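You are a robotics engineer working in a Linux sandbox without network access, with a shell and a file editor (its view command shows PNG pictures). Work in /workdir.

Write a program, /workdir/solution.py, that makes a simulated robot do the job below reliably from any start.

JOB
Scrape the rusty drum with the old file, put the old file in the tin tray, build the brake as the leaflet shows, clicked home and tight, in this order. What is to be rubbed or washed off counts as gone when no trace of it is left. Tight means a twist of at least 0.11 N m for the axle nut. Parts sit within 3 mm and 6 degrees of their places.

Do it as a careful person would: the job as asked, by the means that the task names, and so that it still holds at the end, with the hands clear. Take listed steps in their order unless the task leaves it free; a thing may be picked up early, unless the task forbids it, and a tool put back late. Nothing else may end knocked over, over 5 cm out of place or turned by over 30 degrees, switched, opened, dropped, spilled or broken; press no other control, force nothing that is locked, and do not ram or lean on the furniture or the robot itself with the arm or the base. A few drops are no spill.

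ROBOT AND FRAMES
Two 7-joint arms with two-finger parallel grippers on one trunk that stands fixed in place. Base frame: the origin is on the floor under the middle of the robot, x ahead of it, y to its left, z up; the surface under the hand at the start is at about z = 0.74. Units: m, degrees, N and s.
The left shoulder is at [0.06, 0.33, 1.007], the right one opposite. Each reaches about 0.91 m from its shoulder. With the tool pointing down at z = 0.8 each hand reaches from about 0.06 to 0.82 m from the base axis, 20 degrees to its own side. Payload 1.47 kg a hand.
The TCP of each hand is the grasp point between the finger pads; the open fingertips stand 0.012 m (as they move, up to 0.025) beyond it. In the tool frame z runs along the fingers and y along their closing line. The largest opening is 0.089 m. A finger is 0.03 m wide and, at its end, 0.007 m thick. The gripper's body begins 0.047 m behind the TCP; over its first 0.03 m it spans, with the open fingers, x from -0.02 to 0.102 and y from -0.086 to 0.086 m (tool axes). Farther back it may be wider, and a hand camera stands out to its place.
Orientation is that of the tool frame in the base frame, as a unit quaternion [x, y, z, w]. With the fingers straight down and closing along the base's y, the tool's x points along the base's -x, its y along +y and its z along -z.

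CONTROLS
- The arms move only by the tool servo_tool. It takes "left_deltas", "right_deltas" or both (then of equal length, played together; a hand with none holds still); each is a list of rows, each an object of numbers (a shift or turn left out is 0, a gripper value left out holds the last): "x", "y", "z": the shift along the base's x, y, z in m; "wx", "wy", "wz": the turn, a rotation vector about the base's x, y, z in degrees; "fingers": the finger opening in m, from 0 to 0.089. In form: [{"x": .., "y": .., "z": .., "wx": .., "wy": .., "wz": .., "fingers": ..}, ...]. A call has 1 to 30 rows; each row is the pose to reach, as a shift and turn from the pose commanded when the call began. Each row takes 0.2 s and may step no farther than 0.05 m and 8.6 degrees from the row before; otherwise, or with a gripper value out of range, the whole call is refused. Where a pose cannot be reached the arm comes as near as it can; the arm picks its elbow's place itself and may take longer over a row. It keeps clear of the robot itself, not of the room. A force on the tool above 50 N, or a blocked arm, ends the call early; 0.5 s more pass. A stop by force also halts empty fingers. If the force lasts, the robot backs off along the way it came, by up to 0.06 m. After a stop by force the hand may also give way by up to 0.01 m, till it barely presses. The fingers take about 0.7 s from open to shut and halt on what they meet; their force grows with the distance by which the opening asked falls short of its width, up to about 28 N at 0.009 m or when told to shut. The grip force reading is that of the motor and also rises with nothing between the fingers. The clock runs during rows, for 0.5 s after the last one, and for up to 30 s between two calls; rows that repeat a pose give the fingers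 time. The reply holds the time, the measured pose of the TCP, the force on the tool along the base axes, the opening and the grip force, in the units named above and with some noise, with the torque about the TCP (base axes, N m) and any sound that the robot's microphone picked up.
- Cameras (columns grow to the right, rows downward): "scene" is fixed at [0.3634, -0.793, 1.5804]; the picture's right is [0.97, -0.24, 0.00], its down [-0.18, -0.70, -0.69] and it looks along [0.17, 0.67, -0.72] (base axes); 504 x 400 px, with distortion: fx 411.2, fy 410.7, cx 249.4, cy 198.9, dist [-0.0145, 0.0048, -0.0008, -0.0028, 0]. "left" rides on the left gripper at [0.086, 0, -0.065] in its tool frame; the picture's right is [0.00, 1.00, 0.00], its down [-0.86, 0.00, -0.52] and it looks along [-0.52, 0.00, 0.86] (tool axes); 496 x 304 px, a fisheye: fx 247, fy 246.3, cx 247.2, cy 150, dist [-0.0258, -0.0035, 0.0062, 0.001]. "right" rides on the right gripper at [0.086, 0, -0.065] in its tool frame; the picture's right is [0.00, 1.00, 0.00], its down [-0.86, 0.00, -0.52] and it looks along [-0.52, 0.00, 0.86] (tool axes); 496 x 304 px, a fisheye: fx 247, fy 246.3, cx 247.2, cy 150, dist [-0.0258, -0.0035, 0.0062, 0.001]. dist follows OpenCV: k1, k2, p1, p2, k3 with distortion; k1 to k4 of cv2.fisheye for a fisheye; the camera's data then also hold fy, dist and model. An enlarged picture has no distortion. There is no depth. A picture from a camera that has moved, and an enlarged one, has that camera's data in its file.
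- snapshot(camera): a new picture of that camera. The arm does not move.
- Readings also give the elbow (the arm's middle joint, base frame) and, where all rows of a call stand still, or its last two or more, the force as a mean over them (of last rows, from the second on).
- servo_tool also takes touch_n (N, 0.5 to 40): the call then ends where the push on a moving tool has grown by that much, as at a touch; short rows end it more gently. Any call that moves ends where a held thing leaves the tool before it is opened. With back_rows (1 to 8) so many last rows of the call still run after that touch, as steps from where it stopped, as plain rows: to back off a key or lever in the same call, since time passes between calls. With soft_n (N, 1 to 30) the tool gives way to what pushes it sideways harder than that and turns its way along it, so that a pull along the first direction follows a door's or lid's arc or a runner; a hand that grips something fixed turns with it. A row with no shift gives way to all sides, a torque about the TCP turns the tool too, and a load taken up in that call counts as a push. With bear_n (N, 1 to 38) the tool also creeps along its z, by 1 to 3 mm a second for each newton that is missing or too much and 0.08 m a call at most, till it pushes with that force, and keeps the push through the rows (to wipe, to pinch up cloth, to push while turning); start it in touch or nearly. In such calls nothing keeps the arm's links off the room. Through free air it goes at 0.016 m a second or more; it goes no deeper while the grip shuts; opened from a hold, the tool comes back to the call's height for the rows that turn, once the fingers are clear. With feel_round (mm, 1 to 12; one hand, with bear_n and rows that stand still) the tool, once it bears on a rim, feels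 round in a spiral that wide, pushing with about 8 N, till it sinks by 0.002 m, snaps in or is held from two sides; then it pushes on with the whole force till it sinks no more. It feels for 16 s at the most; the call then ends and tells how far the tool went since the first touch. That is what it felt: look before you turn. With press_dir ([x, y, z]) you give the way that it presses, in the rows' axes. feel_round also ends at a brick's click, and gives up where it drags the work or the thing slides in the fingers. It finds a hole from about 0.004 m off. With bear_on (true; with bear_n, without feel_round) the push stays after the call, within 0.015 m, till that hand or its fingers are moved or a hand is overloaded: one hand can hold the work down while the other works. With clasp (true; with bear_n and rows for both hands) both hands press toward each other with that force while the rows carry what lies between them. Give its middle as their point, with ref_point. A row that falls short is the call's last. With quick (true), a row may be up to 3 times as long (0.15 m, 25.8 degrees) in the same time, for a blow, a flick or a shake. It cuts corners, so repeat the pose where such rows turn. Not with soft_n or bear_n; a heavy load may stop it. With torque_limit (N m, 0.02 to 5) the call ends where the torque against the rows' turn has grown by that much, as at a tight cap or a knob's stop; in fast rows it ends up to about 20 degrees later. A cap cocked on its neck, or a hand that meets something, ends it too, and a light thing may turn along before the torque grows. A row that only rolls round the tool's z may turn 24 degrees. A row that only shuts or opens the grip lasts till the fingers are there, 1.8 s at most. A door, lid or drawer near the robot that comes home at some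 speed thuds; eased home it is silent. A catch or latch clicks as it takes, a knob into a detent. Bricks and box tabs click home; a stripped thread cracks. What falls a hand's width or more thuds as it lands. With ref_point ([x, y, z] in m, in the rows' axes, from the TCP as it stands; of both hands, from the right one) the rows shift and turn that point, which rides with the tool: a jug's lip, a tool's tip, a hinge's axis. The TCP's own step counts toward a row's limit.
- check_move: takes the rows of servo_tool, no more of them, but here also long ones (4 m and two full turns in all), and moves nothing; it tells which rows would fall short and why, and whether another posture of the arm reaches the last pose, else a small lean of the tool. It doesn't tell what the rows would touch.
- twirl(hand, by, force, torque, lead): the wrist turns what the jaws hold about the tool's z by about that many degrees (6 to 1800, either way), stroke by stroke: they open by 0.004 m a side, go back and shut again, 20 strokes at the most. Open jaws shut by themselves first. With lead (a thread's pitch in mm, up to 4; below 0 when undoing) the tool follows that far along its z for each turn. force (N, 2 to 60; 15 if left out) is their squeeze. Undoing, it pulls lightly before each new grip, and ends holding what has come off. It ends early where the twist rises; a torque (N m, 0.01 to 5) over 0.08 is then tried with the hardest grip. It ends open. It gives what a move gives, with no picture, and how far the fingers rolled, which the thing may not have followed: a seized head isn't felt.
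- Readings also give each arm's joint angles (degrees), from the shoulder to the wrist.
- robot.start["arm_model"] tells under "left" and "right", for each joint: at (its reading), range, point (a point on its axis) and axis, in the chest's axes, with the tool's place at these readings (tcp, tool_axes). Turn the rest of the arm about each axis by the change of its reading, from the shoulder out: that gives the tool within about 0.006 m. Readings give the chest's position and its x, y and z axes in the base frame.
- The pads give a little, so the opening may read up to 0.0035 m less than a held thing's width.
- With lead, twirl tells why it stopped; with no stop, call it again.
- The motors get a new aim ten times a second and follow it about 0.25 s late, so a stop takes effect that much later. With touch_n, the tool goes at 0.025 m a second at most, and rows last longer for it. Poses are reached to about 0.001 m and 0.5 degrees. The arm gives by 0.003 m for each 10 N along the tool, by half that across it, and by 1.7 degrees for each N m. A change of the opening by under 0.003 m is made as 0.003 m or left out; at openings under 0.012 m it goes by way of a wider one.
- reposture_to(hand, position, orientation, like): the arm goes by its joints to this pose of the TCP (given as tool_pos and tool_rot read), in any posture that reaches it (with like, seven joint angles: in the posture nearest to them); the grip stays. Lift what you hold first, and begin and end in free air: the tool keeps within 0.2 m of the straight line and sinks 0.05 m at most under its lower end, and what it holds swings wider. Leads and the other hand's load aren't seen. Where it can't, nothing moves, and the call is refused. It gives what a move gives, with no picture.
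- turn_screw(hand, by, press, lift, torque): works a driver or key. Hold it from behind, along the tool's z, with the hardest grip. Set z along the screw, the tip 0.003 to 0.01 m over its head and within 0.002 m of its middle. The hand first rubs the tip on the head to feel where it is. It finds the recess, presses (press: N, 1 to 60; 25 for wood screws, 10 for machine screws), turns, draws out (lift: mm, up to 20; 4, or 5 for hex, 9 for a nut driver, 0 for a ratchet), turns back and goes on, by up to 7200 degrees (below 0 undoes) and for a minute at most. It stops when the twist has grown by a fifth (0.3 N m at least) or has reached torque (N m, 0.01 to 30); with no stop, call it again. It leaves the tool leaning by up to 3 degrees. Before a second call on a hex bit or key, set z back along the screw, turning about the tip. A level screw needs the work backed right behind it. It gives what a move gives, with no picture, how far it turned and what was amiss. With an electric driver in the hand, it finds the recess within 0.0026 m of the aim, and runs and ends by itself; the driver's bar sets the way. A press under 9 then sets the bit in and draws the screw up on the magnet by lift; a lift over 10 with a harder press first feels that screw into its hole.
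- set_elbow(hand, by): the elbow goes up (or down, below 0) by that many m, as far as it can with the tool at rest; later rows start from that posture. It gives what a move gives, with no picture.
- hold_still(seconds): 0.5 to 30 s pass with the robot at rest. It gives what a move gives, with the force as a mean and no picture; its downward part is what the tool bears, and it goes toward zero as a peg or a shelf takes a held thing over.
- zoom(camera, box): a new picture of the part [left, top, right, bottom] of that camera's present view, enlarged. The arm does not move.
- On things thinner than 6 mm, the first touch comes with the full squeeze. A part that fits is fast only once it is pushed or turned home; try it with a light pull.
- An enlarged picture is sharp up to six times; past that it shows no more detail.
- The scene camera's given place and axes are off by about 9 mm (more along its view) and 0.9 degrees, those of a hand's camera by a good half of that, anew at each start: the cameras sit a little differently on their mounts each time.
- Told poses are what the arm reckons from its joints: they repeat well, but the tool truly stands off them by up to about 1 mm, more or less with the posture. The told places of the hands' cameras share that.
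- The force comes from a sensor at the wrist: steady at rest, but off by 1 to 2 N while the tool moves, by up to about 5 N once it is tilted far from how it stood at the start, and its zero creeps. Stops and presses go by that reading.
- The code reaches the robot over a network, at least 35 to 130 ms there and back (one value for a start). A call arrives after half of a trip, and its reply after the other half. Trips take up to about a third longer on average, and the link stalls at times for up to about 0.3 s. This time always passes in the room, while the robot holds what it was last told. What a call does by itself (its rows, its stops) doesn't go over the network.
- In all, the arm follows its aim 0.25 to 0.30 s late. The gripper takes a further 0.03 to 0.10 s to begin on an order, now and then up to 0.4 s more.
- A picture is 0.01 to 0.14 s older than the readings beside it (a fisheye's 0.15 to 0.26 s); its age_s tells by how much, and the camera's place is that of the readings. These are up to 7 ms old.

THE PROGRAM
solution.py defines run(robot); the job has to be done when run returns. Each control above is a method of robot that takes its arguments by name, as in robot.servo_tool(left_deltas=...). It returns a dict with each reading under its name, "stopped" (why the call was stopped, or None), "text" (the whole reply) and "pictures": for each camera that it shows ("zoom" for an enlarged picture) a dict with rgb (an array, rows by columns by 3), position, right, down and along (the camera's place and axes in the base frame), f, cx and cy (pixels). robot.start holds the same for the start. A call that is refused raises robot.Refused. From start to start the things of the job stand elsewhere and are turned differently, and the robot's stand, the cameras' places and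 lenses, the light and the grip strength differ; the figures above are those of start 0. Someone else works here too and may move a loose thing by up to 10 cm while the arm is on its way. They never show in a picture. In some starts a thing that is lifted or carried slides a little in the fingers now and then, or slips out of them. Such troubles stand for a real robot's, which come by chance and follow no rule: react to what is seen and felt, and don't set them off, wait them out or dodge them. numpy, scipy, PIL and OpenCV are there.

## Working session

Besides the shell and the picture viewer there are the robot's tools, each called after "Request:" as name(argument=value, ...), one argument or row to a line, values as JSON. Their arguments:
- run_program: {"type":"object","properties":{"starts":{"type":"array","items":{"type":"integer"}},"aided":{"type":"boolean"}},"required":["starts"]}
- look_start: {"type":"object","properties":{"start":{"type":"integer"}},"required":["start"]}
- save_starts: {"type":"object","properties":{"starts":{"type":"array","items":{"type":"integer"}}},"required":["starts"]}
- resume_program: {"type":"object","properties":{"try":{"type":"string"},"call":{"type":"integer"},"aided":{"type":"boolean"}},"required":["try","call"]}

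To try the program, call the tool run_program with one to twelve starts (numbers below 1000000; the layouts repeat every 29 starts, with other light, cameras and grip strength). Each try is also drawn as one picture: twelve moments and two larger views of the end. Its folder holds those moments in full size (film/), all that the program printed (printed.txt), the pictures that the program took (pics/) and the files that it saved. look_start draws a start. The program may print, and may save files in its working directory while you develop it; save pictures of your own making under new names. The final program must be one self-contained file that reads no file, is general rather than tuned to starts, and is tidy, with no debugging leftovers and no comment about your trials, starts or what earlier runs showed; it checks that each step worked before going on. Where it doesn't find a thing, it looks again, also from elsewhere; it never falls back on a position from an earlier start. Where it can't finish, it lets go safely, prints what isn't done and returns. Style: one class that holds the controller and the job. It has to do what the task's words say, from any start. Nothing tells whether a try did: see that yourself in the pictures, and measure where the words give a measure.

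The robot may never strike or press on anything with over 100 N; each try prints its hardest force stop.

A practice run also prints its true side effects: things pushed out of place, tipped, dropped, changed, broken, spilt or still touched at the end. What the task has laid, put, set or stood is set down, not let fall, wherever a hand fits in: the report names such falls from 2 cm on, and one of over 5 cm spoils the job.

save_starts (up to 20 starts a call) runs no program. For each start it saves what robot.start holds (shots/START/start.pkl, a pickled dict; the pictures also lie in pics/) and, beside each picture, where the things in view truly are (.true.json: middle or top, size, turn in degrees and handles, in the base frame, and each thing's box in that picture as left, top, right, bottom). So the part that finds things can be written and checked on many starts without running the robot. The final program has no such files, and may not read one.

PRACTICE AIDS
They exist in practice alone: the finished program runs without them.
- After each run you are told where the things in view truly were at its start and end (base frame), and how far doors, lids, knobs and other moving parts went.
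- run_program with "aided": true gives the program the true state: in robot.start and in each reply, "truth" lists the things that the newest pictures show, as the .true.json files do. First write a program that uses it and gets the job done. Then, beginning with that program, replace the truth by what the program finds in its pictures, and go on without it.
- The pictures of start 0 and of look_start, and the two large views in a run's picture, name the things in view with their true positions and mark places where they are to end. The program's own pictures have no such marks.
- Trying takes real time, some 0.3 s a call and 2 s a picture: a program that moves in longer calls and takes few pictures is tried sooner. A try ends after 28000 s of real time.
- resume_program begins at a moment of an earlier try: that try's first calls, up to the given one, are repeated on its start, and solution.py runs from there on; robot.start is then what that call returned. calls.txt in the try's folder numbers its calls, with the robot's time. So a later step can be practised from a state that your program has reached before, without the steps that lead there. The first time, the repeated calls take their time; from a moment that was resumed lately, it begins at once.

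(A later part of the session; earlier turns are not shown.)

```bash
cd /workdir; ls; wc -l src/*
```

```text
__pycache__
a1.py
a2.py
a3.py
a4.py
a5.py
a6.py
a7.py
b1.py
big.pkl
c1.py
c2.py
cal.pkl
cal0.pkl
d1.py
e1.py
e10.py
e11.py
e12.py
e13.py
e14.py
e15.py
e16.py
e2.py
e3.py
e4.py
e5.py
e6.py
e7.py
e8.py
e9.py
f1.py
f2.py
g1.py
g2.py
m1.py
m10.py
m11.py
m12.py
m13.py
m14.py
m15.py
m16.py
m17.py
m18.py
m19.py
m2.py
m20.py
m21.py
m22.py
m23.py
m24.py
m25.py
m26.py
m27.py
m28.py
m29.py
m3.py
m30.py
m31.py
m32.py
m33.py
m34.py
m35.py
m36.py
m37.py
m38.py
m39.py
m4.py
m40.py
m5.py
m6.py
m7.py
m8.py
m9.py
pics
plates.pkl
poses0.pkl
runs
shots
solution.py
src
start0
tools
view
w0.py
    15 src/00_head.py
    96 src/10_geom.py
   183 src/20_shapes.py
   326 src/30_vision.py
   297 src/40_hand.py
   331 src/50_robot.py
   164 src/55_survey.py
    53 src/58_grasping.py
   279 src/60_handling.py
   122 src/62_scrape.py
   233 src/66_drum.py
   215 src/70_brake.py
     4 src/90_run.py
  2318 total
```

```bash
cd /workdir; grep -v '^ \.\|posture off' runs/044_start6/detail.txt | cut -c1-220 | tail -90
```

```text
   [143] glance cylinder [-0.1 -0.1 -0.1] [-0.   0.  -0.2] q 0.88
#552 t887 picked cylinder lean 6 left [629.9 184.8 766.1] F [0.7 0.5 0.8] w 53.9
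   [144] held cylinder [-0.1  0.1 -0.1] [-0.2  1.9  0.2] q 0.85
#570 t909 set down left [603.  235.2 845.2] F [0.5 0.4 0.8] w 63.2
   [147] glance cylinder [ 0.  -0.2 -0.1] [-0. -0. -0.] q 0.86
#580 t927 picked cylinder lean 0 left [580.3 206.7 768.4] F [0.6 0.5 0.7] w 53.9
   [148] held cylinder [-0.3  0.1 -0.1] [-0.2 -4.1  0.1] q 0.86
#591 t941   touch left off [-0.   0.1  1.8] [-0.2  0.  -0.2] F [ 0.6  0.6 -0.3] w 53.9
#592 t943   press 6 {'upright': np.False_} left off [-0.3 -0.2  1.3] [-0.2 -0.3 -0.3] F [0.6 0.2 5.1] w 53.9
#593 t945   press 14  left off [ 0.5 -0.6  0.9] [-0.4 -0.5 -0.2] F [-1.9  2.5 14.8] w 53.9
#596 t949   unloaded left off [-0.1  0.1  1.1] [-0.3  0.  -0.2] F [0.9 0.1 3.3] w 53.9
   [149] glance cylinder [-0.3 -0.   1.1] [ 0.  -0.1 -0. ] q 0.84
#609 t964   press 8  left off [ 0.3 -0.6  0. ] [0. 0. 0.] F [0.  0.2 8.2] w 0.0
#610 t966   press 20  left off [ 0.5 -1.  -0.2] [0. 0. 0.] F [-3.4  2.6 21.6] w 0.0
   #611 servo: heard: snap | stopped in row 4 (left hand): the force on the tool passed its limit at 50 N (the readings are from after the stop)
#611 t967   press 30  left off [ 0.3 -0.3 -1.1] [0. 0. 0.] F [0.5 0.  1.1] w 0.0
   poked cylinder True
   [150] glance cylinder [ 0.4 -0.3  0. ] [ 0.  -0.  -0.2] q 0.84
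#623 t980 picked cylinder lean 0 left [579.8  40.3 827.7] F [0.4 0.7 0.6] w 53.6
   tugged cylinder None
RES tug cylinder None
== CHECKPOINT 1shoe call 631 t991
   [151] glance shoe [0.2 0.  0. ] [-0.   0.  -0.1] q 0.65
#642 t1016 picked shoe lean 0 left [439.4 244.3 783.4] F [1.2 0.  1. ] w 7.1
   [152] held shoe [-0.2  0.2 -0.2] [0.  0.7 0.1] q 0.67
   [153] held shoe [-0.   0.1 -0.1] [0.  0.8 0.1] q 0.67
#655 t1032   touch left off [-0.2 -0.2 -0.1] [-0.  -0.1  0. ] F [ 0.8  0.5 -0.8] w 7.1
#656 t1035   press 6 {'upright': np.False_} left off [ 0.2 -0.2 -0.2] [-0.  -0.1  0. ] F [-0.8  0.4  6.6] w 7.1
#659 t1038   unloaded left off [-0.  -0.5  0.2] [-0.  -0.1  0. ] F [ 0.6  0.6 -1.1] w 7.1
   [154] glance shoe [ 0.5 -0.6 -0.3] [-0.1  0.1 -0. ] q 0.67
== CHECKPOINT 2shoe call 663 t1042
   [155] glance shoe [ 1.   1.2 -0.1] [-0.   0.   1.4] q 0.68
#674 t1056 picked shoe lean 0 left [640.  242.7 783.9] F [1.2 0.8 0.8] w 7.1
   [156] held shoe [-0.2  0.  -0.4] [ 0.1  0.1 -0.1] q 0.62
   [157] held shoe [-0.   0.1 -0.6] [-0.   0.2 -0. ] q 0.63
#686 t1073   touch left off [ 0.1 -0.4 -0.8] [-0.2  0.1 -0.3] F [ 0.6  0.7 -0.9] w 7.1
#687 t1075   press 6 {'upright': np.False_} left off [ 0.1 -0.5 -0.9] [-0.3  0.1 -0.3] F [-0.2  1.2  5.9] w 7.1
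#689 t1078   unloaded left off [-0.5  0.  -1. ] [-0.2  0.1 -0.3] F [1.  0.4 0.4] w 7.1
   [158] glance shoe [ 0.1  0.3 -0.3] [ 0.1  0.1 -0.1] q 0.63
== CHECKPOINT 3coil call 693 t1081
   [159] glance coil [-0.2 -0.9  0. ] [-0.  0.  0.] q 0.81
#706 t1113 picked coil lean 0 right [521.4 162.7 767.9] F [ 0.2 -0.6 -0.2] w 13.6
   #709 repos: heard: thud | stopped (right hand): the held thing left the tool
Looking again: a thing slipped out of the fingers
   [172] examine coil False [512.9 109.2 823.2] tilt 0
   [174] examine coil False [512.9 109.2 845.2] tilt 0
   [188] examine coil False [512.9 109.2 823.2] tilt 0
   [190] examine coil False [512.9 109.2 845.2] tilt 0
   [204] examine coil False [512.9 109.2 823.2] tilt 0
   [206] examine coil False [512.9 109.2 845.2] tilt 0
Looking again: not found: coil
   [220] examine coil False [512.9 109.2 823.2] tilt 0
   [222] examine coil False [512.9 109.2 845.2] tilt 0
   [236] examine coil False [512.9 109.2 823.2] tilt 0
   [238] examine coil False [512.9 109.2 845.2] tilt 0
   [252] examine coil False [512.9 109.2 823.2] tilt 0
   [254] examine coil False [512.9 109.2 845.2] tilt 0
Looking again: not found: coil
   [268] examine coil False [512.9 109.2 823.2] tilt 0
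   [270] examine coil False [512.9 109.2 845.2] tilt 0
   [284] examine coil False [512.9 109.2 823.2] tilt 0
   [286] examine coil False [512.9 109.2 845.2] tilt 0
   [300] examine coil False [512.9 109.2 823.2] tilt 0
   [302] examine coil False [512.9 109.2 845.2] tilt 0
Looking again: not found: coil
   [316] examine coil False [512.9 109.2 823.2] tilt 0
   [318] examine coil False [512.9 109.2 845.2] tilt 0
   [332] examine coil False [512.9 109.2 823.2] tilt 0
   [334] examine coil False [512.9 109.2 845.2] tilt 0
   [348] examine coil False [512.9 109.2 823.2] tilt 0
   [350] examine coil False [512.9 109.2 845.2] tilt 0
Looking again: not found: coil
   [364] examine coil False [512.9 109.2 823.2] tilt 0
   [366] examine coil False [512.9 109.2 845.2] tilt 0
   [380] examine coil False [512.9 109.2 823.2] tilt 0
   [382] examine coil False [512.9 109.2 845.2] tilt 0
   [396] examine coil False [512.9 109.2 823.2] tilt 0
   [398] examine coil False [512.9 109.2 845.2] tilt 0
Looking again: not found: coil
Traceback (most recent call last):
  File "solution.py", line 2430, in run
    try: main(j)
  File "solution.py", line 2463, in main
    if kind != 'spring': j.attempt(partial(j.mount_part, kind), *more)
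  File "solution.py", line 2405, in attempt_
    checkpoint(j, '%d%s' % (len(CHECK), step.args[0] if isinstance(step, partial) else step.__name__)); return _attempt(j, step, *a)
  File "solution.py", line 2292, in attempt
    raise Trouble("it went wrong too often")
<run_path>.Trouble: it went wrong too often
```

```bash
cd /workdir; cat src/55_survey.py src/58_grasping.py
```

```text
    # ------------------------------------------------------------ finding things

    def all(self, kind):
        return [thing for thing in self.things if thing["kind"] == kind]

    def forget(self, thing):
        self.things = [other for other in self.things if other is not thing]

    def missing(self):
        return [kind for kind, (count, _) in STOCK.items() for _ in range(count - len(self.all(kind)))]

    def on_bench(self, x, y, height=0):
        """Pose at this place on the table, in the axes of the plate."""
        return self.plate @ shift(x, y, height - 60)

    def find_plate(self):
        """Finds the backing plate, and by it how the cameras truly sit and how the two arms agree."""
        shape, starts = self.shapes["plate"], [pinhole(self.lens[hand], self.tool(hand)) for hand in self.arm]
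        places = grid(spaced(-200, 200, 4), spaced(-250, 250, 4), (-20, 0, 20))
        self.plate = search(shape, [shift(600, 0, self.table + 60)], places, starts, 6, 1)[0]
        self.things = [dict(kind="plate", pose=self.plate, fixed=True)]
        sheet = locate(self.shapes["leaflet"], self.on_bench(270, -30), starts, (100, 190), 18)[0]
        self.things.append(dict(kind="leaflet", pose=sheet))
        seen = {}
        for hand in self.arm:
            for count in (4, 6):
                views = self.views(self.plate[:3, 3] + 20 * Z, 115, count, hand=hand)
                self.mount[hand], seen[hand], borne = hand_eye(shape, self.plate, views, MOUNT)
                if borne > 0.7:
                    break
            else:
                raise Trouble("the backing plate was not found")
        self.bias["right"] = (seen["left"] - seen["right"])[:3, 3]
        self.aim["right"] = self.tool("right")
        self.plate = frame(Z, seen["left"][:3, 0] + seen["right"][:3, 0], seen["left"][:3, 3])
        self.table = sheet[2, 3] = self.plate[2, 3] - 60
        self.things[0]["pose"] = self.plate
        self.things.append(dict(kind="block", pose=self.on_bench(-196, -59), fixed=True))

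    def spot(self, kind, pose, views, spans, swing):
        """The pose and support of a big thing near this pose; the drum's turn is told by its studs."""
        if not views:
            return pose, 0
        pose, borne = locate(self.shapes[kind], pose, views, spans, swing)
        if kind != "drum":
            return pose, borne
        turned = [pose @ turn(yaw * Z) for yaw in np.arange(-45, 45, 1.5)]
        pose = search(self.shapes["studs"], turned, np.zeros((1, 3)), views, 1.5, 1)[0]
        pose, shares = fit(self.shapes[kind], pose, views, STANDING)
        return pose, shares.mean()

    def find_big(self, views):
        """Finds the board, the leaflet, the drum and the tray, near their last places if they have any."""
        spot = self.on_bench(50, -320)
        for kind, poses, spans, swing in (("board", [self.on_bench(-20, 385)], (12, 12), 2),
                                          ("leaflet", [self.on_bench(270, -30)], (100, 190), 18),
                                          ("drum", [spot @ OPEN_UP, spot], (190, 210), 0),
                                          ("tray", [self.on_bench(-160, -320) @ turn(90 * Z)], (130, 170), 45)):
            known = self.all(kind)
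            if any(thing.get("fixed") for thing in known):
                continue
            for places, span, spin in ([thing["pose"] for thing in known], (16, 16), min(swing, 3)), (poses, spans, swing):
                pose, borne = max((self.spot(kind, pose, self.facing(views, dict(kind=kind, pose=pose), 0.3)[:6], span, spin)
                                   for pose in places), key=lambda found: found[1], default=(None, 0))
                if borne > 0.52 or kind == "board" and places:
                    self.things = [thing for thing in self.things if thing["kind"] != kind]
                    self.things.append(dict(kind=kind, pose=pose, fixed=kind == "board"))
                    break
        self.board = self.all("board")[0]["pose"]

    def facing(self, views, thing, share):
        """Those views that show at least this share of a thing, nearest first."""
        skin = self.shapes[thing["kind"]]["skin"]
        points = apply(thing["pose"], skin[::len(skin) // 60 + 1])
        return sorted((view for view in views if in_sight(view, points).mean() > share),
                      key=lambda view: norm(view["pose"][:3, 3] - points.mean(0)))

    def examine(self, thing, span=8, least=0.62):
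        """Looks closely at a thing that is thought to lie at about its pose; tells whether it is there."""
        centre, radius = self.ball(thing)
        views = self.screened(self.views(centre, max(42, radius + 14)), thing)
        if len(views) < 2:
            return False
        pose, borne = recognise(thing["kind"], self.shapes[thing["kind"]], centre, views, span, thing["pose"])
        skin = apply(pose, self.shapes[thing["kind"]]["skin"])
        if borne < least or skin[:, 2].min() < self.ground(skin).min() - 2.5 \
                or len(self.facing(views, dict(thing, pose=pose), 0.25)) < 2:
            return False
        upset = thing["kind"] == "retainer" and pose[2, 2] < 0.7 and angle(pose[:3, 2], thing["pose"][:3, 2]) > 120
        thing["pose"] = pose @ turn(180 * upset * X)
        return True

    def find_again(self, thing, *limits):
        """Makes sure of where a thing lies, and forgets it if it is not about there."""
        if not self.examine(thing, *limits):
            self.forget(thing)
            raise Surprise("the " + thing["kind"] + " is not where it was")

    def examine_big(self, kind, radius, swing):
        """Makes sure of where the drum or the tray stands."""
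        (thing,) = self.all(kind)
        views = self.screened(self.views(self.ball(thing)[0], radius, 2, 30, "right"), thing)
        pose, borne = self.spot(kind, thing["pose"], views, (30, 30), swing)
        if borne < 0.45:
            raise Surprise("the " + kind + " is not where it was")
        thing["pose"] = pose
        return thing

    def adopt(self, thing, *limits):
        """Adds a thing to the known ones if it is truly there, and is none of them."""
        if self.examine(thing, *limits) and all(norm(self.ball(thing)[0] - self.ball(other)[0]) > 5 for other in self.things):
            self.things.append(thing)
        return self.things[-1] is thing

    def find_parts(self, views, skipped):
        """Guesses from colours where the missing things lie, and makes sure of each from close by."""
        axes = [np.arange(low, high, CELL) for low, high in BENCH.T]
        spots, size = apply(self.plate, grid(*axes, [0])), tuple(map(len, axes))
        on_plate, points = norm((spots - self.plate[:3, 3])[:, :2]) < 97, self.obstacles(*self.all("board"), *self.all("block"))
        deck, fields = self.plate[2, 3] + 48 * any(drum.get("fixed") for drum in self.all("drum")), {}
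        spots[:, 2] = np.where(on_plate, deck, self.ground(spots)) + 5
        for where, level in ((~on_plate, 0), (on_plate, deck + 2)):
            for look, values in colour_map(spots[where], views, points[points[:, 2] > level]).items():
                fields.setdefault(look, np.zeros(size, np.float32)).ravel()[where] = values

        def cells(thing):
            return (apply(inv(self.plate) @ thing["pose"], self.shapes[thing["kind"]]["skin"])[:, :2] - BENCH[0])[:, ::-1] / CELL

        free = np.ones(size, np.float32)
        for thing in skipped:
            cv2.fillConvexPoly(free, cv2.convexHull(cells(thing).astype(np.int32)), 0)
        for kind in self.missing():
            shape, untried = self.shapes[kind], free.copy()
            for _ in range(4):
                score, cell, pose = best_footprint(kind, shape, fields[STOCK[kind][1]] * untried)
                if score < 0.25:
                    break
                thing = dict(kind=kind, pose=placed(pose, spots[cell]) @ shift(-shape["middle"]))
                thing["pose"] = lifted(thing["pose"], spots[cell, 2] - 5 - self.span(thing)[0])
                untried *= 1 - stamp(cells(thing), size, 2)
                if self.adopt(thing, max(8, shape["radius"] / 5)):
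                    free *= 1 - stamp(cells(thing), size, 2)
                    break

    def survey(self):
        """Looks over the bench, forgets what is no longer in its place and finds what is missing."""
        for aside in ((0, 0), (-40, -90), (40, 90)):
            views = [view for tile in TILES for view in self.views(self.on_bench(*np.add(tile, aside))[:3, 3], 250, 2, 30)]
            self.find_big(views)
            for thing in [thing for thing in self.things if thing["kind"] in STOCK and not thing.get("fixed")
                          and not any(thing is load for load in self.load.values())]:
                near = self.facing(self.screened(views, thing), thing, 0.7)[:3]
                pose, shares = fit(self.shapes[thing["kind"]], thing["pose"], near, (0.5, 0.5, 0.5, 1, 1, 1))
                if near and shares.mean() < 0.55:
                    self.forget(thing)
            unlikely = self.all("tray") + [drum for drum in self.all("drum") if not drum.get("fixed")]
            self.find_parts(views, self.all("leaflet") + unlikely * (not any(aside)))
            for kind, pose in self.perches:
                if kind in self.missing():
                    self.adopt(dict(kind=kind, pose=pose), 13, 0.62 - 0.07 * (aside[0] > 0))
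            if not self.missing() and self.all("drum") and self.all("tray"):
                return
        raise Trouble("not found: " + ", ".join(self.missing() + [kind for kind in ("drum", "tray") if not self.all(kind)]))

    # ------------------------------------------------------------ choosing grasps

    def options(self, hand, kind, pose, points, spare):
        """For a part at this pose: each grasp's least cost, and a function that works a grasp out."""
        arm, grasps = self.arm[hand], self.grasps(kind)
        tools = (pose @ grasps["spins"])[None] @ grasps["tool"][:, None]
        points = points[norm(points - pose[:3, 3]) < 330]
        wide = opened(grasps["width"], spare)
        boxes = hand_boxes(wide)
        corners = corners_of(boxes).T + (fingertip(grasps["width"]) - fingertip(wide)) * Z[:, None]
        tips = (tools[..., :3, :3] @ corners[:, :8] + tools[..., :3, 3:]).swapaxes(-1, -2)
        gaps = np.minimum((tips[..., 2] - self.ground(tips)).min(-1),
                          (tools[..., 2, :3] @ corners).min(-1) + tools[..., 2, 3] - self.table)
        costs = np.where((gaps > 0.3) & (angle(tools[..., :3, 2], -Z) < 66),
                         strain(arm, tools) + np.maximum(1.3 - gaps, 0), np.inf)

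        @cache
        def work_out(index):
            best = np.inf, None
            for spin in np.argsort(costs[index]):
                tool, cost = tools[index, spin], costs[index, spin]
                if cost >= best[0]:
                    break
                room = self.room(tool, boxes, points, 4, 3)
                cost += 0.12 * max(4 - room, 0) ** 2
                if room > 0.8 and cost < best[0] and np.isfinite(strain(arm, lifted(tool, 25))) \
                        and all(self.room(lifted(tool, h), boxes, points, 1) > 0.8 for h in (0.6, 8, 20, 40)) \
                        and posture(arm, tool) is not None:
                    best = cost, tool
            return best

        return costs.min(1), work_out

    def fittings(self, hand, kind, pose, points):
        """The options for a part at its place in the brake."""
        bound, work_out = self.options(hand, kind, pose, points, 5)
        return np.where(self.grasps(kind)["final"], bound, np.inf), work_out

    def cheapest(self, kind, *ends, patience=600):
        """The grasp that suits all these options best: cost, grip and a tool pose for each."""
        own = self.grasps(kind)["cost"]
        least, best = own + sum(bound for bound, _ in ends), (np.inf, None, None)
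        for index in np.argsort(least)[:patience]:
            if least[index] >= best[0] - 0.05:
                break
            cost, tools = own[index], []
            for _, work_out in ends:
                if cost < best[0]:
                    more, tool = work_out(index)
                    cost, tools = cost + more, tools + [tool]
            if cost < best[0]:
                best = cost, self.grasps(kind)["tool"][index], tools
        return best
```

```bash
cd /workdir; cat src/60_handling.py
```

```text
    # ------------------------------------------------------------ handling parts
    # A grip is the tool's pose in a thing's axes; a load's "held" is its pose in the tool's axes.

    def span(self, thing):
        """Lowest and highest level of a thing."""
        heights = apply(thing["pose"], self.shapes[thing["kind"]]["skin"])[:, 2]
        return heights.min(), heights.max()

    def holds(self, hand):
        grasps = self.grasps(self.load[hand]["kind"])
        return max(grasps["least"] - 5.5, 1.2) < self.width(hand) < grasps["width"] + 2.5

    def check_hold(self, hand):
        if not self.holds(hand):
            raise Surprise("the " + self.load[hand]["kind"] + " is not held")

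    def reach(self, hand, tool):
        """Goes the last bit to a grasp, minding touches, and backs off if the fingers meet something early."""
        start = self.tool(hand)
        self.move(hand, tool, touch_n=4)
        if norm((self.tool(hand) - tool)[:3, 3]) > 3.5:
            self.move(hand, start)
            raise Surprise("the fingers met something")

    def close_on(self, hand, thing, grip, tool):
        """Shuts the fingers on a thing that was planned to be taken with this grip and tool pose."""
        self.fingers(hand, 0)
        thing["held"] = shift(apply(inv(self.tool(hand)), tool[:3, 3]) * [1, 0, 1]) @ inv(grip)
        self.load[hand] = thing

    def let_go(self, hand, spare=5):
        thing, self.load[hand] = self.load[hand], None
        thing["pose"] = self.tool(hand) @ thing["held"]
        self.fingers(hand, opened(self.grasps(thing["kind"])["width"], spare))

    def take(self, hand, thing, grip, tool, spare=9):
        """Shuts the hand on a thing with this grip, after a last look from just above; gives the force felt in free air."""
        width = self.grasps(thing["kind"])["width"]
        height = max(18, self.span(thing)[1] + 8 - apply(tool, corners_of(hand_boxes(width)[:1]))[:, 2].min())
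        self.park(OTHER[hand])
        self.fingers(hand, opened(width, spare))
        self.travel(hand, lifted(tool, height))
        pose, borne = self.glance(hand, thing, (2, 2, 0.3, 0.01, 0.01, 2))
        if borne is not None and borne < 0.5:
            self.forget(thing)
            raise Surprise("the " + thing["kind"] + " is not where it was")
        tool, thing["pose"] = placed(tool, apply(pose @ inv(thing["pose"]), tool[:3, 3])), pose
        self.align(hand, lifted(tool, height))
        free = self.force(hand)
        self.reach(hand, tool)
        self.close_on(hand, thing, grip, tool)
        return free

    def lift(self, hand):
        self.follow({hand: between(self.aim[hand], lifted(self.aim[hand], 30), 15)}, touch_n=10)
        self.check_hold(hand)

    def check_load(self, hand):
        """Looks how the load truly sits between the fingers: about as it was taken, or slid down, or swung."""
        thing, tool, best = self.load[hand], self.tool(hand), 0.45
        thing["pose"], twisted = tool @ thing["held"], 6 * (thing["kind"] == "shoe")
        down = tool[:3, 1] * tool[2, 1] - Z + 0.01 * tool[:3, 2]
        axes = frame(down, np.cross(tool[:3, 1], down), tool[:3, 3])
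        for span, swings, limits, enough in (
                (3, (0, 0, 0), (1.5, 0.4, 1, 0.5, 4, 0.5), 0.8), (8, (0, 0, 0), (0.4, 0.4, 6, 0.5, 4, 0.5), 0.5),
                (12, (0, 20, twisted), (8, 0.4, 8, 0.5 + twisted / 2, 15, 0.5 + twisted), 0.5)):
            self.check_hold(hand)
            pose, borne = self.glance(hand, thing, limits, axes, span, swings)
            if borne is not None and borne > best + 0.05:
                best, thing["held"] = borne, inv(self.tool(hand)) @ pose
            if borne is None or best > enough:
                return

    def set_down(self, hand, release, rest):
        """Lets the load go at this pose, or where it first touches, and looks how it came to rest."""
        thing = self.load[hand]
        self.travel(hand, lifted(release @ inv(thing["held"]), 25))
        self.check_load(hand)
        self.move(hand, lifted(release @ inv(thing["held"]), 8))
        self.move(hand, lifted(release @ inv(thing["held"]), -8), touch_n=2)
        self.let_go(hand, 9)
        self.rise(hand, 45)
        thing.update(pose=rest, doubtful=False)
        self.find_again(thing, 12)

    def stages(self, thing, *hands):
        """Ways to set a part down within reach of these hands: cost, pose at which it is let go, pose in which it comes to rest."""
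        tilt, kind = angle(thing["pose"][:3, 2], Z), thing["kind"]
        ways = [(0, 0, 0)]
        if kind == "spring":
            ways = [(12, max(tilt, 90), max(tilt, 90))] + [(13, 30, 90), (14, 0, 90)] * int(tilt < 60)
        elif tilt > 45 and kind == "shoe":
            ways += [(12, 90, 90)]
        elif tilt > 45 and kind != "file":
            ways = [(0, 0, 0), (0.6, 20, 0), (0.6, -20, 0), (7, 90, 90), (7.5, 105, 90), (12, tilt, tilt)]
            ways += [(1.5, 40, 0), (1.5, -40, 0)] * (kind in ("bearing", "retainer", "nut"))
        spots = self.plate[:3, 3] + grid(np.arange(-230, 151, 10), np.arange(-60, 481, 10), [0])
        spots[:, 2] = self.ground(spots)
        spots = spots[norm((spots - self.plate[:3, 3])[:, :2]) > 150]
        shoulders, others = [self.arm[hand]["shoulder"] for hand in hands], KDTree(self.obstacles(thing)[::2, :2])
        awkward = np.max([((norm((spots - shoulder)[:, :2]) - 510) / 90) ** 2 for shoulder in shoulders], 0)
        inward = heading(shoulders[0] - spots.mean(0))
        for cost, release, rest in ways:
            for yaw in range(0, 360, 45) if kind in LONG else (0, 60, -60):
                poses = [turn((inward + yaw) * Z) @ turn(a * Y) for a in (release, rest)]
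                skins = [apply(pose, self.shapes[kind]["skin"]) for pose in poses]
                bases = [np.r_[skin[:, :2].mean(0), skin[:, 2].min()] for skin in skins]
                footprint = np.unique(np.round((skins[1] - bases[1])[:, :2] / 8), axis=0) * 8
                free = others.query(spots[:, None, :2] + footprint, distance_upper_bound=60)[0].min(1).clip(1, 60)
                rating = np.where(free > 11, awkward + 60 / free, np.inf)
                if np.isfinite(rating.min()):
                    yield (cost + 0.3 * rating.min(),
                           *(shift(spots[rating.argmin()] - base) @ pose for base, pose in zip(bases, poses)))

    def put_aside(self, hand):
        """Sets the load down on a free spot."""
        thing = self.load[hand]
        grasps, points = self.grasps(thing["kind"]), self.obstacles(thing)
        ways = [(cost + 4 * drop, lifted(release @ spin, drop), rest) for cost, release, rest in self.stages(thing, hand)
                for spin in grasps["spins"] for drop in (0, 4, 10)]
        paths = [[lifted(release @ inv(thing["held"]), height) for height in (3, 30)] for _, release, _ in ways]
        best = self.choose("set the " + thing["kind"] + " down", hand, paths, np.array([way[0] for way in ways]),
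                           hand_boxes(opened(grasps["width"])), points)
        self.set_down(hand, *ways[best][1:])

    def put_finger(self, thing, point, lean, way=np.zeros(3)):
        """Sets shut fingertips on a point of a thing, so that they can go on along the way.

        Gives the hand, the force that it felt in free air and the height from which it came.
        """
        points, options = self.obstacles(thing), []
        for hand, arm in self.arm.items():
            outward, angles = heading(point - arm["shoulder"]), grid(np.arange(-lean, lean + 1, 7), np.arange(-150, 151, 15))
            tools = np.array([placed(turn(tilt * compass(outward - 90)) @ downward(outward + yaw), point)
                              @ shift(0, 0, -fingertip(0)) for tilt, yaw in angles])
            paths = [[lifted(tool, 30), tool, shift(way) @ tool] for tool in tools]
            options += [(cost, hand, tools[i]) for cost, i in islice(self.easiest(
                hand, paths, np.abs(angles[:, 0]) / 4 + 10 * np.abs(tools[:, 2, 0]), hand_boxes(0), points), 1)]
        if not options:
            raise Trouble("the " + thing["kind"] + " cannot be reached")
        _, hand, tool = min(options, key=lambda option: option[0])
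        height = max(10, (points[norm((points - point)[:, :2]) < 12, 2] - point[2]).max(initial=0) + 5)
        self.park(OTHER[hand])
        self.fingers(hand, 0)
        self.travel(hand, lifted(tool, height))
        self.align(hand, lifted(tool, height))
        free = self.force(hand)
        self.move(hand, lifted(tool, -3), touch_n=3)
        return hand, free, height

    def slide(self, thing):
        """Draws a part that cannot be grasped to where it has more room and is easier to reach."""
        skin, (centre, _) = apply(thing["pose"], self.shapes[thing["kind"]]["skin"]), self.ball(thing)
        point = skin[np.argmax(skin[:, 2] - norm((skin - centre)[:, :2]) / 3)]
        points = self.obstacles(thing)
        others = KDTree(points[points[:, 2] < point[2] + 60, :2])

        def rating(way):
            gaps = [others.query(skin[::3, :2] + k * way[:2])[0].min() for k in np.linspace(0, 1, 12)]
            stretch = min(abs(norm((centre + way - arm["shoulder"])[:2]) - 490) for arm in self.arm.values())
            inside = apply(inv(self.plate), centre + way)[0] > BENCH[0, 0] + 50
            return (stretch / 130) ** 2 + 60 / (gaps[-1] + 1) + 30 * (min(gaps) < min(gaps[0] - 1, 4)) + 90 * (not inside)

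        way = min((length * compass(bearing) for length, bearing in grid((25, 50, 80), np.arange(0, 360, 15))), key=rating)
        hand, free, _ = self.put_finger(thing, point, 49, way)
        self.press(hand, 4, 0.8)
        self.follow({hand: between(self.aim[hand], shift(way) @ self.aim[hand], 4)}, bear_n=4, press_dir=[0, 0, -1])
        self.unload(hand, free)
        self.rise(hand, 45)
        thing["pose"] = shift(way) @ thing["pose"]
        self.find_again(thing, 14)

    def meeting(self, grips):
        """Where in the air a part is best passed between hands that hold it with these grips."""
        left, right = grips["left"][:3, 2], grips["right"][:3, 2]
        across = unit(right - left) if norm(right - left) > 0.1 else grips["left"][:3, 0]
        own = inv(frame(across, left + right + 0.01 * grips["left"][:3, 0]))
        poses = np.array([shift(x, y, self.table + 230) @ turn(yaw * Z) @ turn(tilt * Y) @ frame(Y, -Z) @ own
                          for x, y, yaw, tilt in grid(self.plate[0, 3] + [-170, -130], (-60, 0, 60), (-40, -20, 0, 20, 40),
                                                      np.arange(-180, 180, 20))])
        cost = sum(strain(self.arm[hand], poses @ grip) for hand, grip in grips.items())
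        for i in np.argsort(cost)[:12]:
            if np.isfinite(cost[i]) and all(posture(self.arm[hand], drawn_back(poses[i] @ grip, back)) is not None
                                            for hand, grip in grips.items() for back in (0, 130)):
                return cost[i], poses[i]
        return np.inf, None

    def ranked(self, kind, end, count=60):
        """The best grasps under these options, as (cost, grip, tool pose)."""
        grasps, (bound, work_out), found = self.grasps(kind), end, []
        for index in np.argsort(grasps["cost"] + bound)[:min(6 * count, np.isfinite(bound).sum())]:
            cost, tool = work_out(index)
            if tool is not None:
                found.append((cost + grasps["cost"][index], grasps["tool"][index], tool))
        return sorted(found, key=lambda option: option[0])[:count]

    def passing(self, kind, giver, gives, takes):
        """The cheapest pair of ranked grasps that lets the giver pass a part to the other hand, and where."""
        wide, best = opened(self.grasps(kind)["width"]), (np.inf, None, None, None)
        for give, take in sorted(((g, t) for g in gives for t in takes), key=lambda pair: pair[0][0] + pair[1][0]):
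            cost = give[0] + take[0]
            if cost + 2.5 > best[0]:
                break
            if all(hands_apart(drawn_back(give[1], one), wide, drawn_back(take[1], other), wide) > 4
                   for one, other in ((0, 0), (0, 20), (20, 0), (0, 50), (50, 0))):
                more, pose = self.meeting({giver: give[1], OTHER[giver]: take[1]})
                if cost + more < best[0]:
                    best = cost + more, give, take, pose
        return best

    def hand_over(self, giver, grip, pose):
        """Passes the giver's load, held at this pose, to the other hand, which takes it with this grip."""
        taker, thing, tool = OTHER[giver], self.load[giver], pose @ grip
        wide = opened(self.grasps(thing["kind"])["width"])
        self.travel(giver, pose @ inv(thing["held"]))
        self.check_load(giver)
        self.align(giver, pose @ inv(thing["held"]))
        self.fingers(taker, wide)
        self.travel(taker, drawn_back(tool, 130))
        self.check_hold(giver)
        self.align(taker, drawn_back(tool, 40))
        self.reach(taker, tool)
        self.load[giver] = None
        self.close_on(taker, thing, grip, tool)
        self.fingers(giver, wide)
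        self.follow({giver: between(self.aim[giver], drawn_back(self.aim[giver], 110), 20)})
        self.park(giver)
        self.check_hold(taker)

    def plans(self, thing, goal):
        """Ways to get a part to its goal: cost, the first hand, its grip and tool pose, and what comes then."""
        kind, points, best = thing["kind"], self.obstacles(thing), np.inf
        takes = {hand: self.options(hand, kind, thing["pose"], points, 9) for hand in self.arm}
        puts = {hand: self.fittings(hand, kind, goal, points) for hand in self.arm}
        hands = [hand for hand in self.arm if np.isfinite(takes[hand][0]).any()]
        last = min(self.arm, key=lambda hand: puts[hand][0].min() + 2 * (hand not in hands))
        for hand in hands if not thing.get("doubtful") else ():
            cost, grip, tools = self.cheapest(kind, takes[hand], puts[hand])
            if grip is not None:
                best = min(best, cost)
                yield cost, hand, grip, tools[0], dict(place=tools[1] @ inv(grip))
        for extra, release, rest, hand in sorted(((*stage, hand) for hand in hands for stage in self.stages(thing, hand, last)),
                                                 key=lambda stage: stage[0]):
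            if extra + 3.5 > best:
                break
            cost, grip, tools = self.cheapest(kind, takes[hand], self.options(hand, kind, release, points, 5))
            if grip is not None and 0.3 * cost + extra + 3 < best:
                after = min(self.cheapest(kind, self.options(then, kind, rest, points, 9), puts[then])[0] for then in self.arm)
                best = min(best, cost := 0.3 * cost + extra + 1.5 + min(after, 25))
                yield cost, hand, grip, tools[0], dict(release=tools[1] @ inv(grip), rest=rest)
        for hand in hands if best > 9 and self.shapes[kind]["size"] > 18 else ():
            cost, give, take, pose = self.passing(kind, hand, self.ranked(kind, takes[hand]), self.ranked(kind, puts[OTHER[hand]]))
            if pose is not None:
                yield cost + 2, hand, *give[1:], dict(meeting=pose, grip=take[1], place=take[2] @ inv(take[1]))

    def fetch(self, kind, goal):
        """Gets a loose part into a hand with a grip that suits the goal; gives the hand and the part's pose there."""
        for _ in range(7):
            loose = [thing for thing in self.all(kind) if not thing.get("fixed")]
            astray = [thing for thing in loose if norm((self.ball(thing)[0] - goal[:3, 3])[:2]) < 170
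                      and self.span(thing)[1] > self.plate[2, 3]]
            plans = [(thing, *plan) for thing in astray or loose for plan in self.plans(thing, goal)]
            if not plans:
                self.find_again(thing := (astray or loose)[0], 12)
                if not any(self.plans(thing, goal)):
                    self.slide(thing)
                continue
            thing, _, hand, grip, tool, then = min(plans, key=lambda plan: plan[1])
            self.take(hand, thing, grip, tool)
            self.lift(hand)
            if "release" in then:
                self.set_down(hand, **then)
                continue
            if "meeting" in then:
                self.hand_over(hand, then["grip"], then["meeting"])
                hand = OTHER[hand]
            return hand, then["place"]
        raise Trouble("the " + kind + " could not be taken the right way")
```

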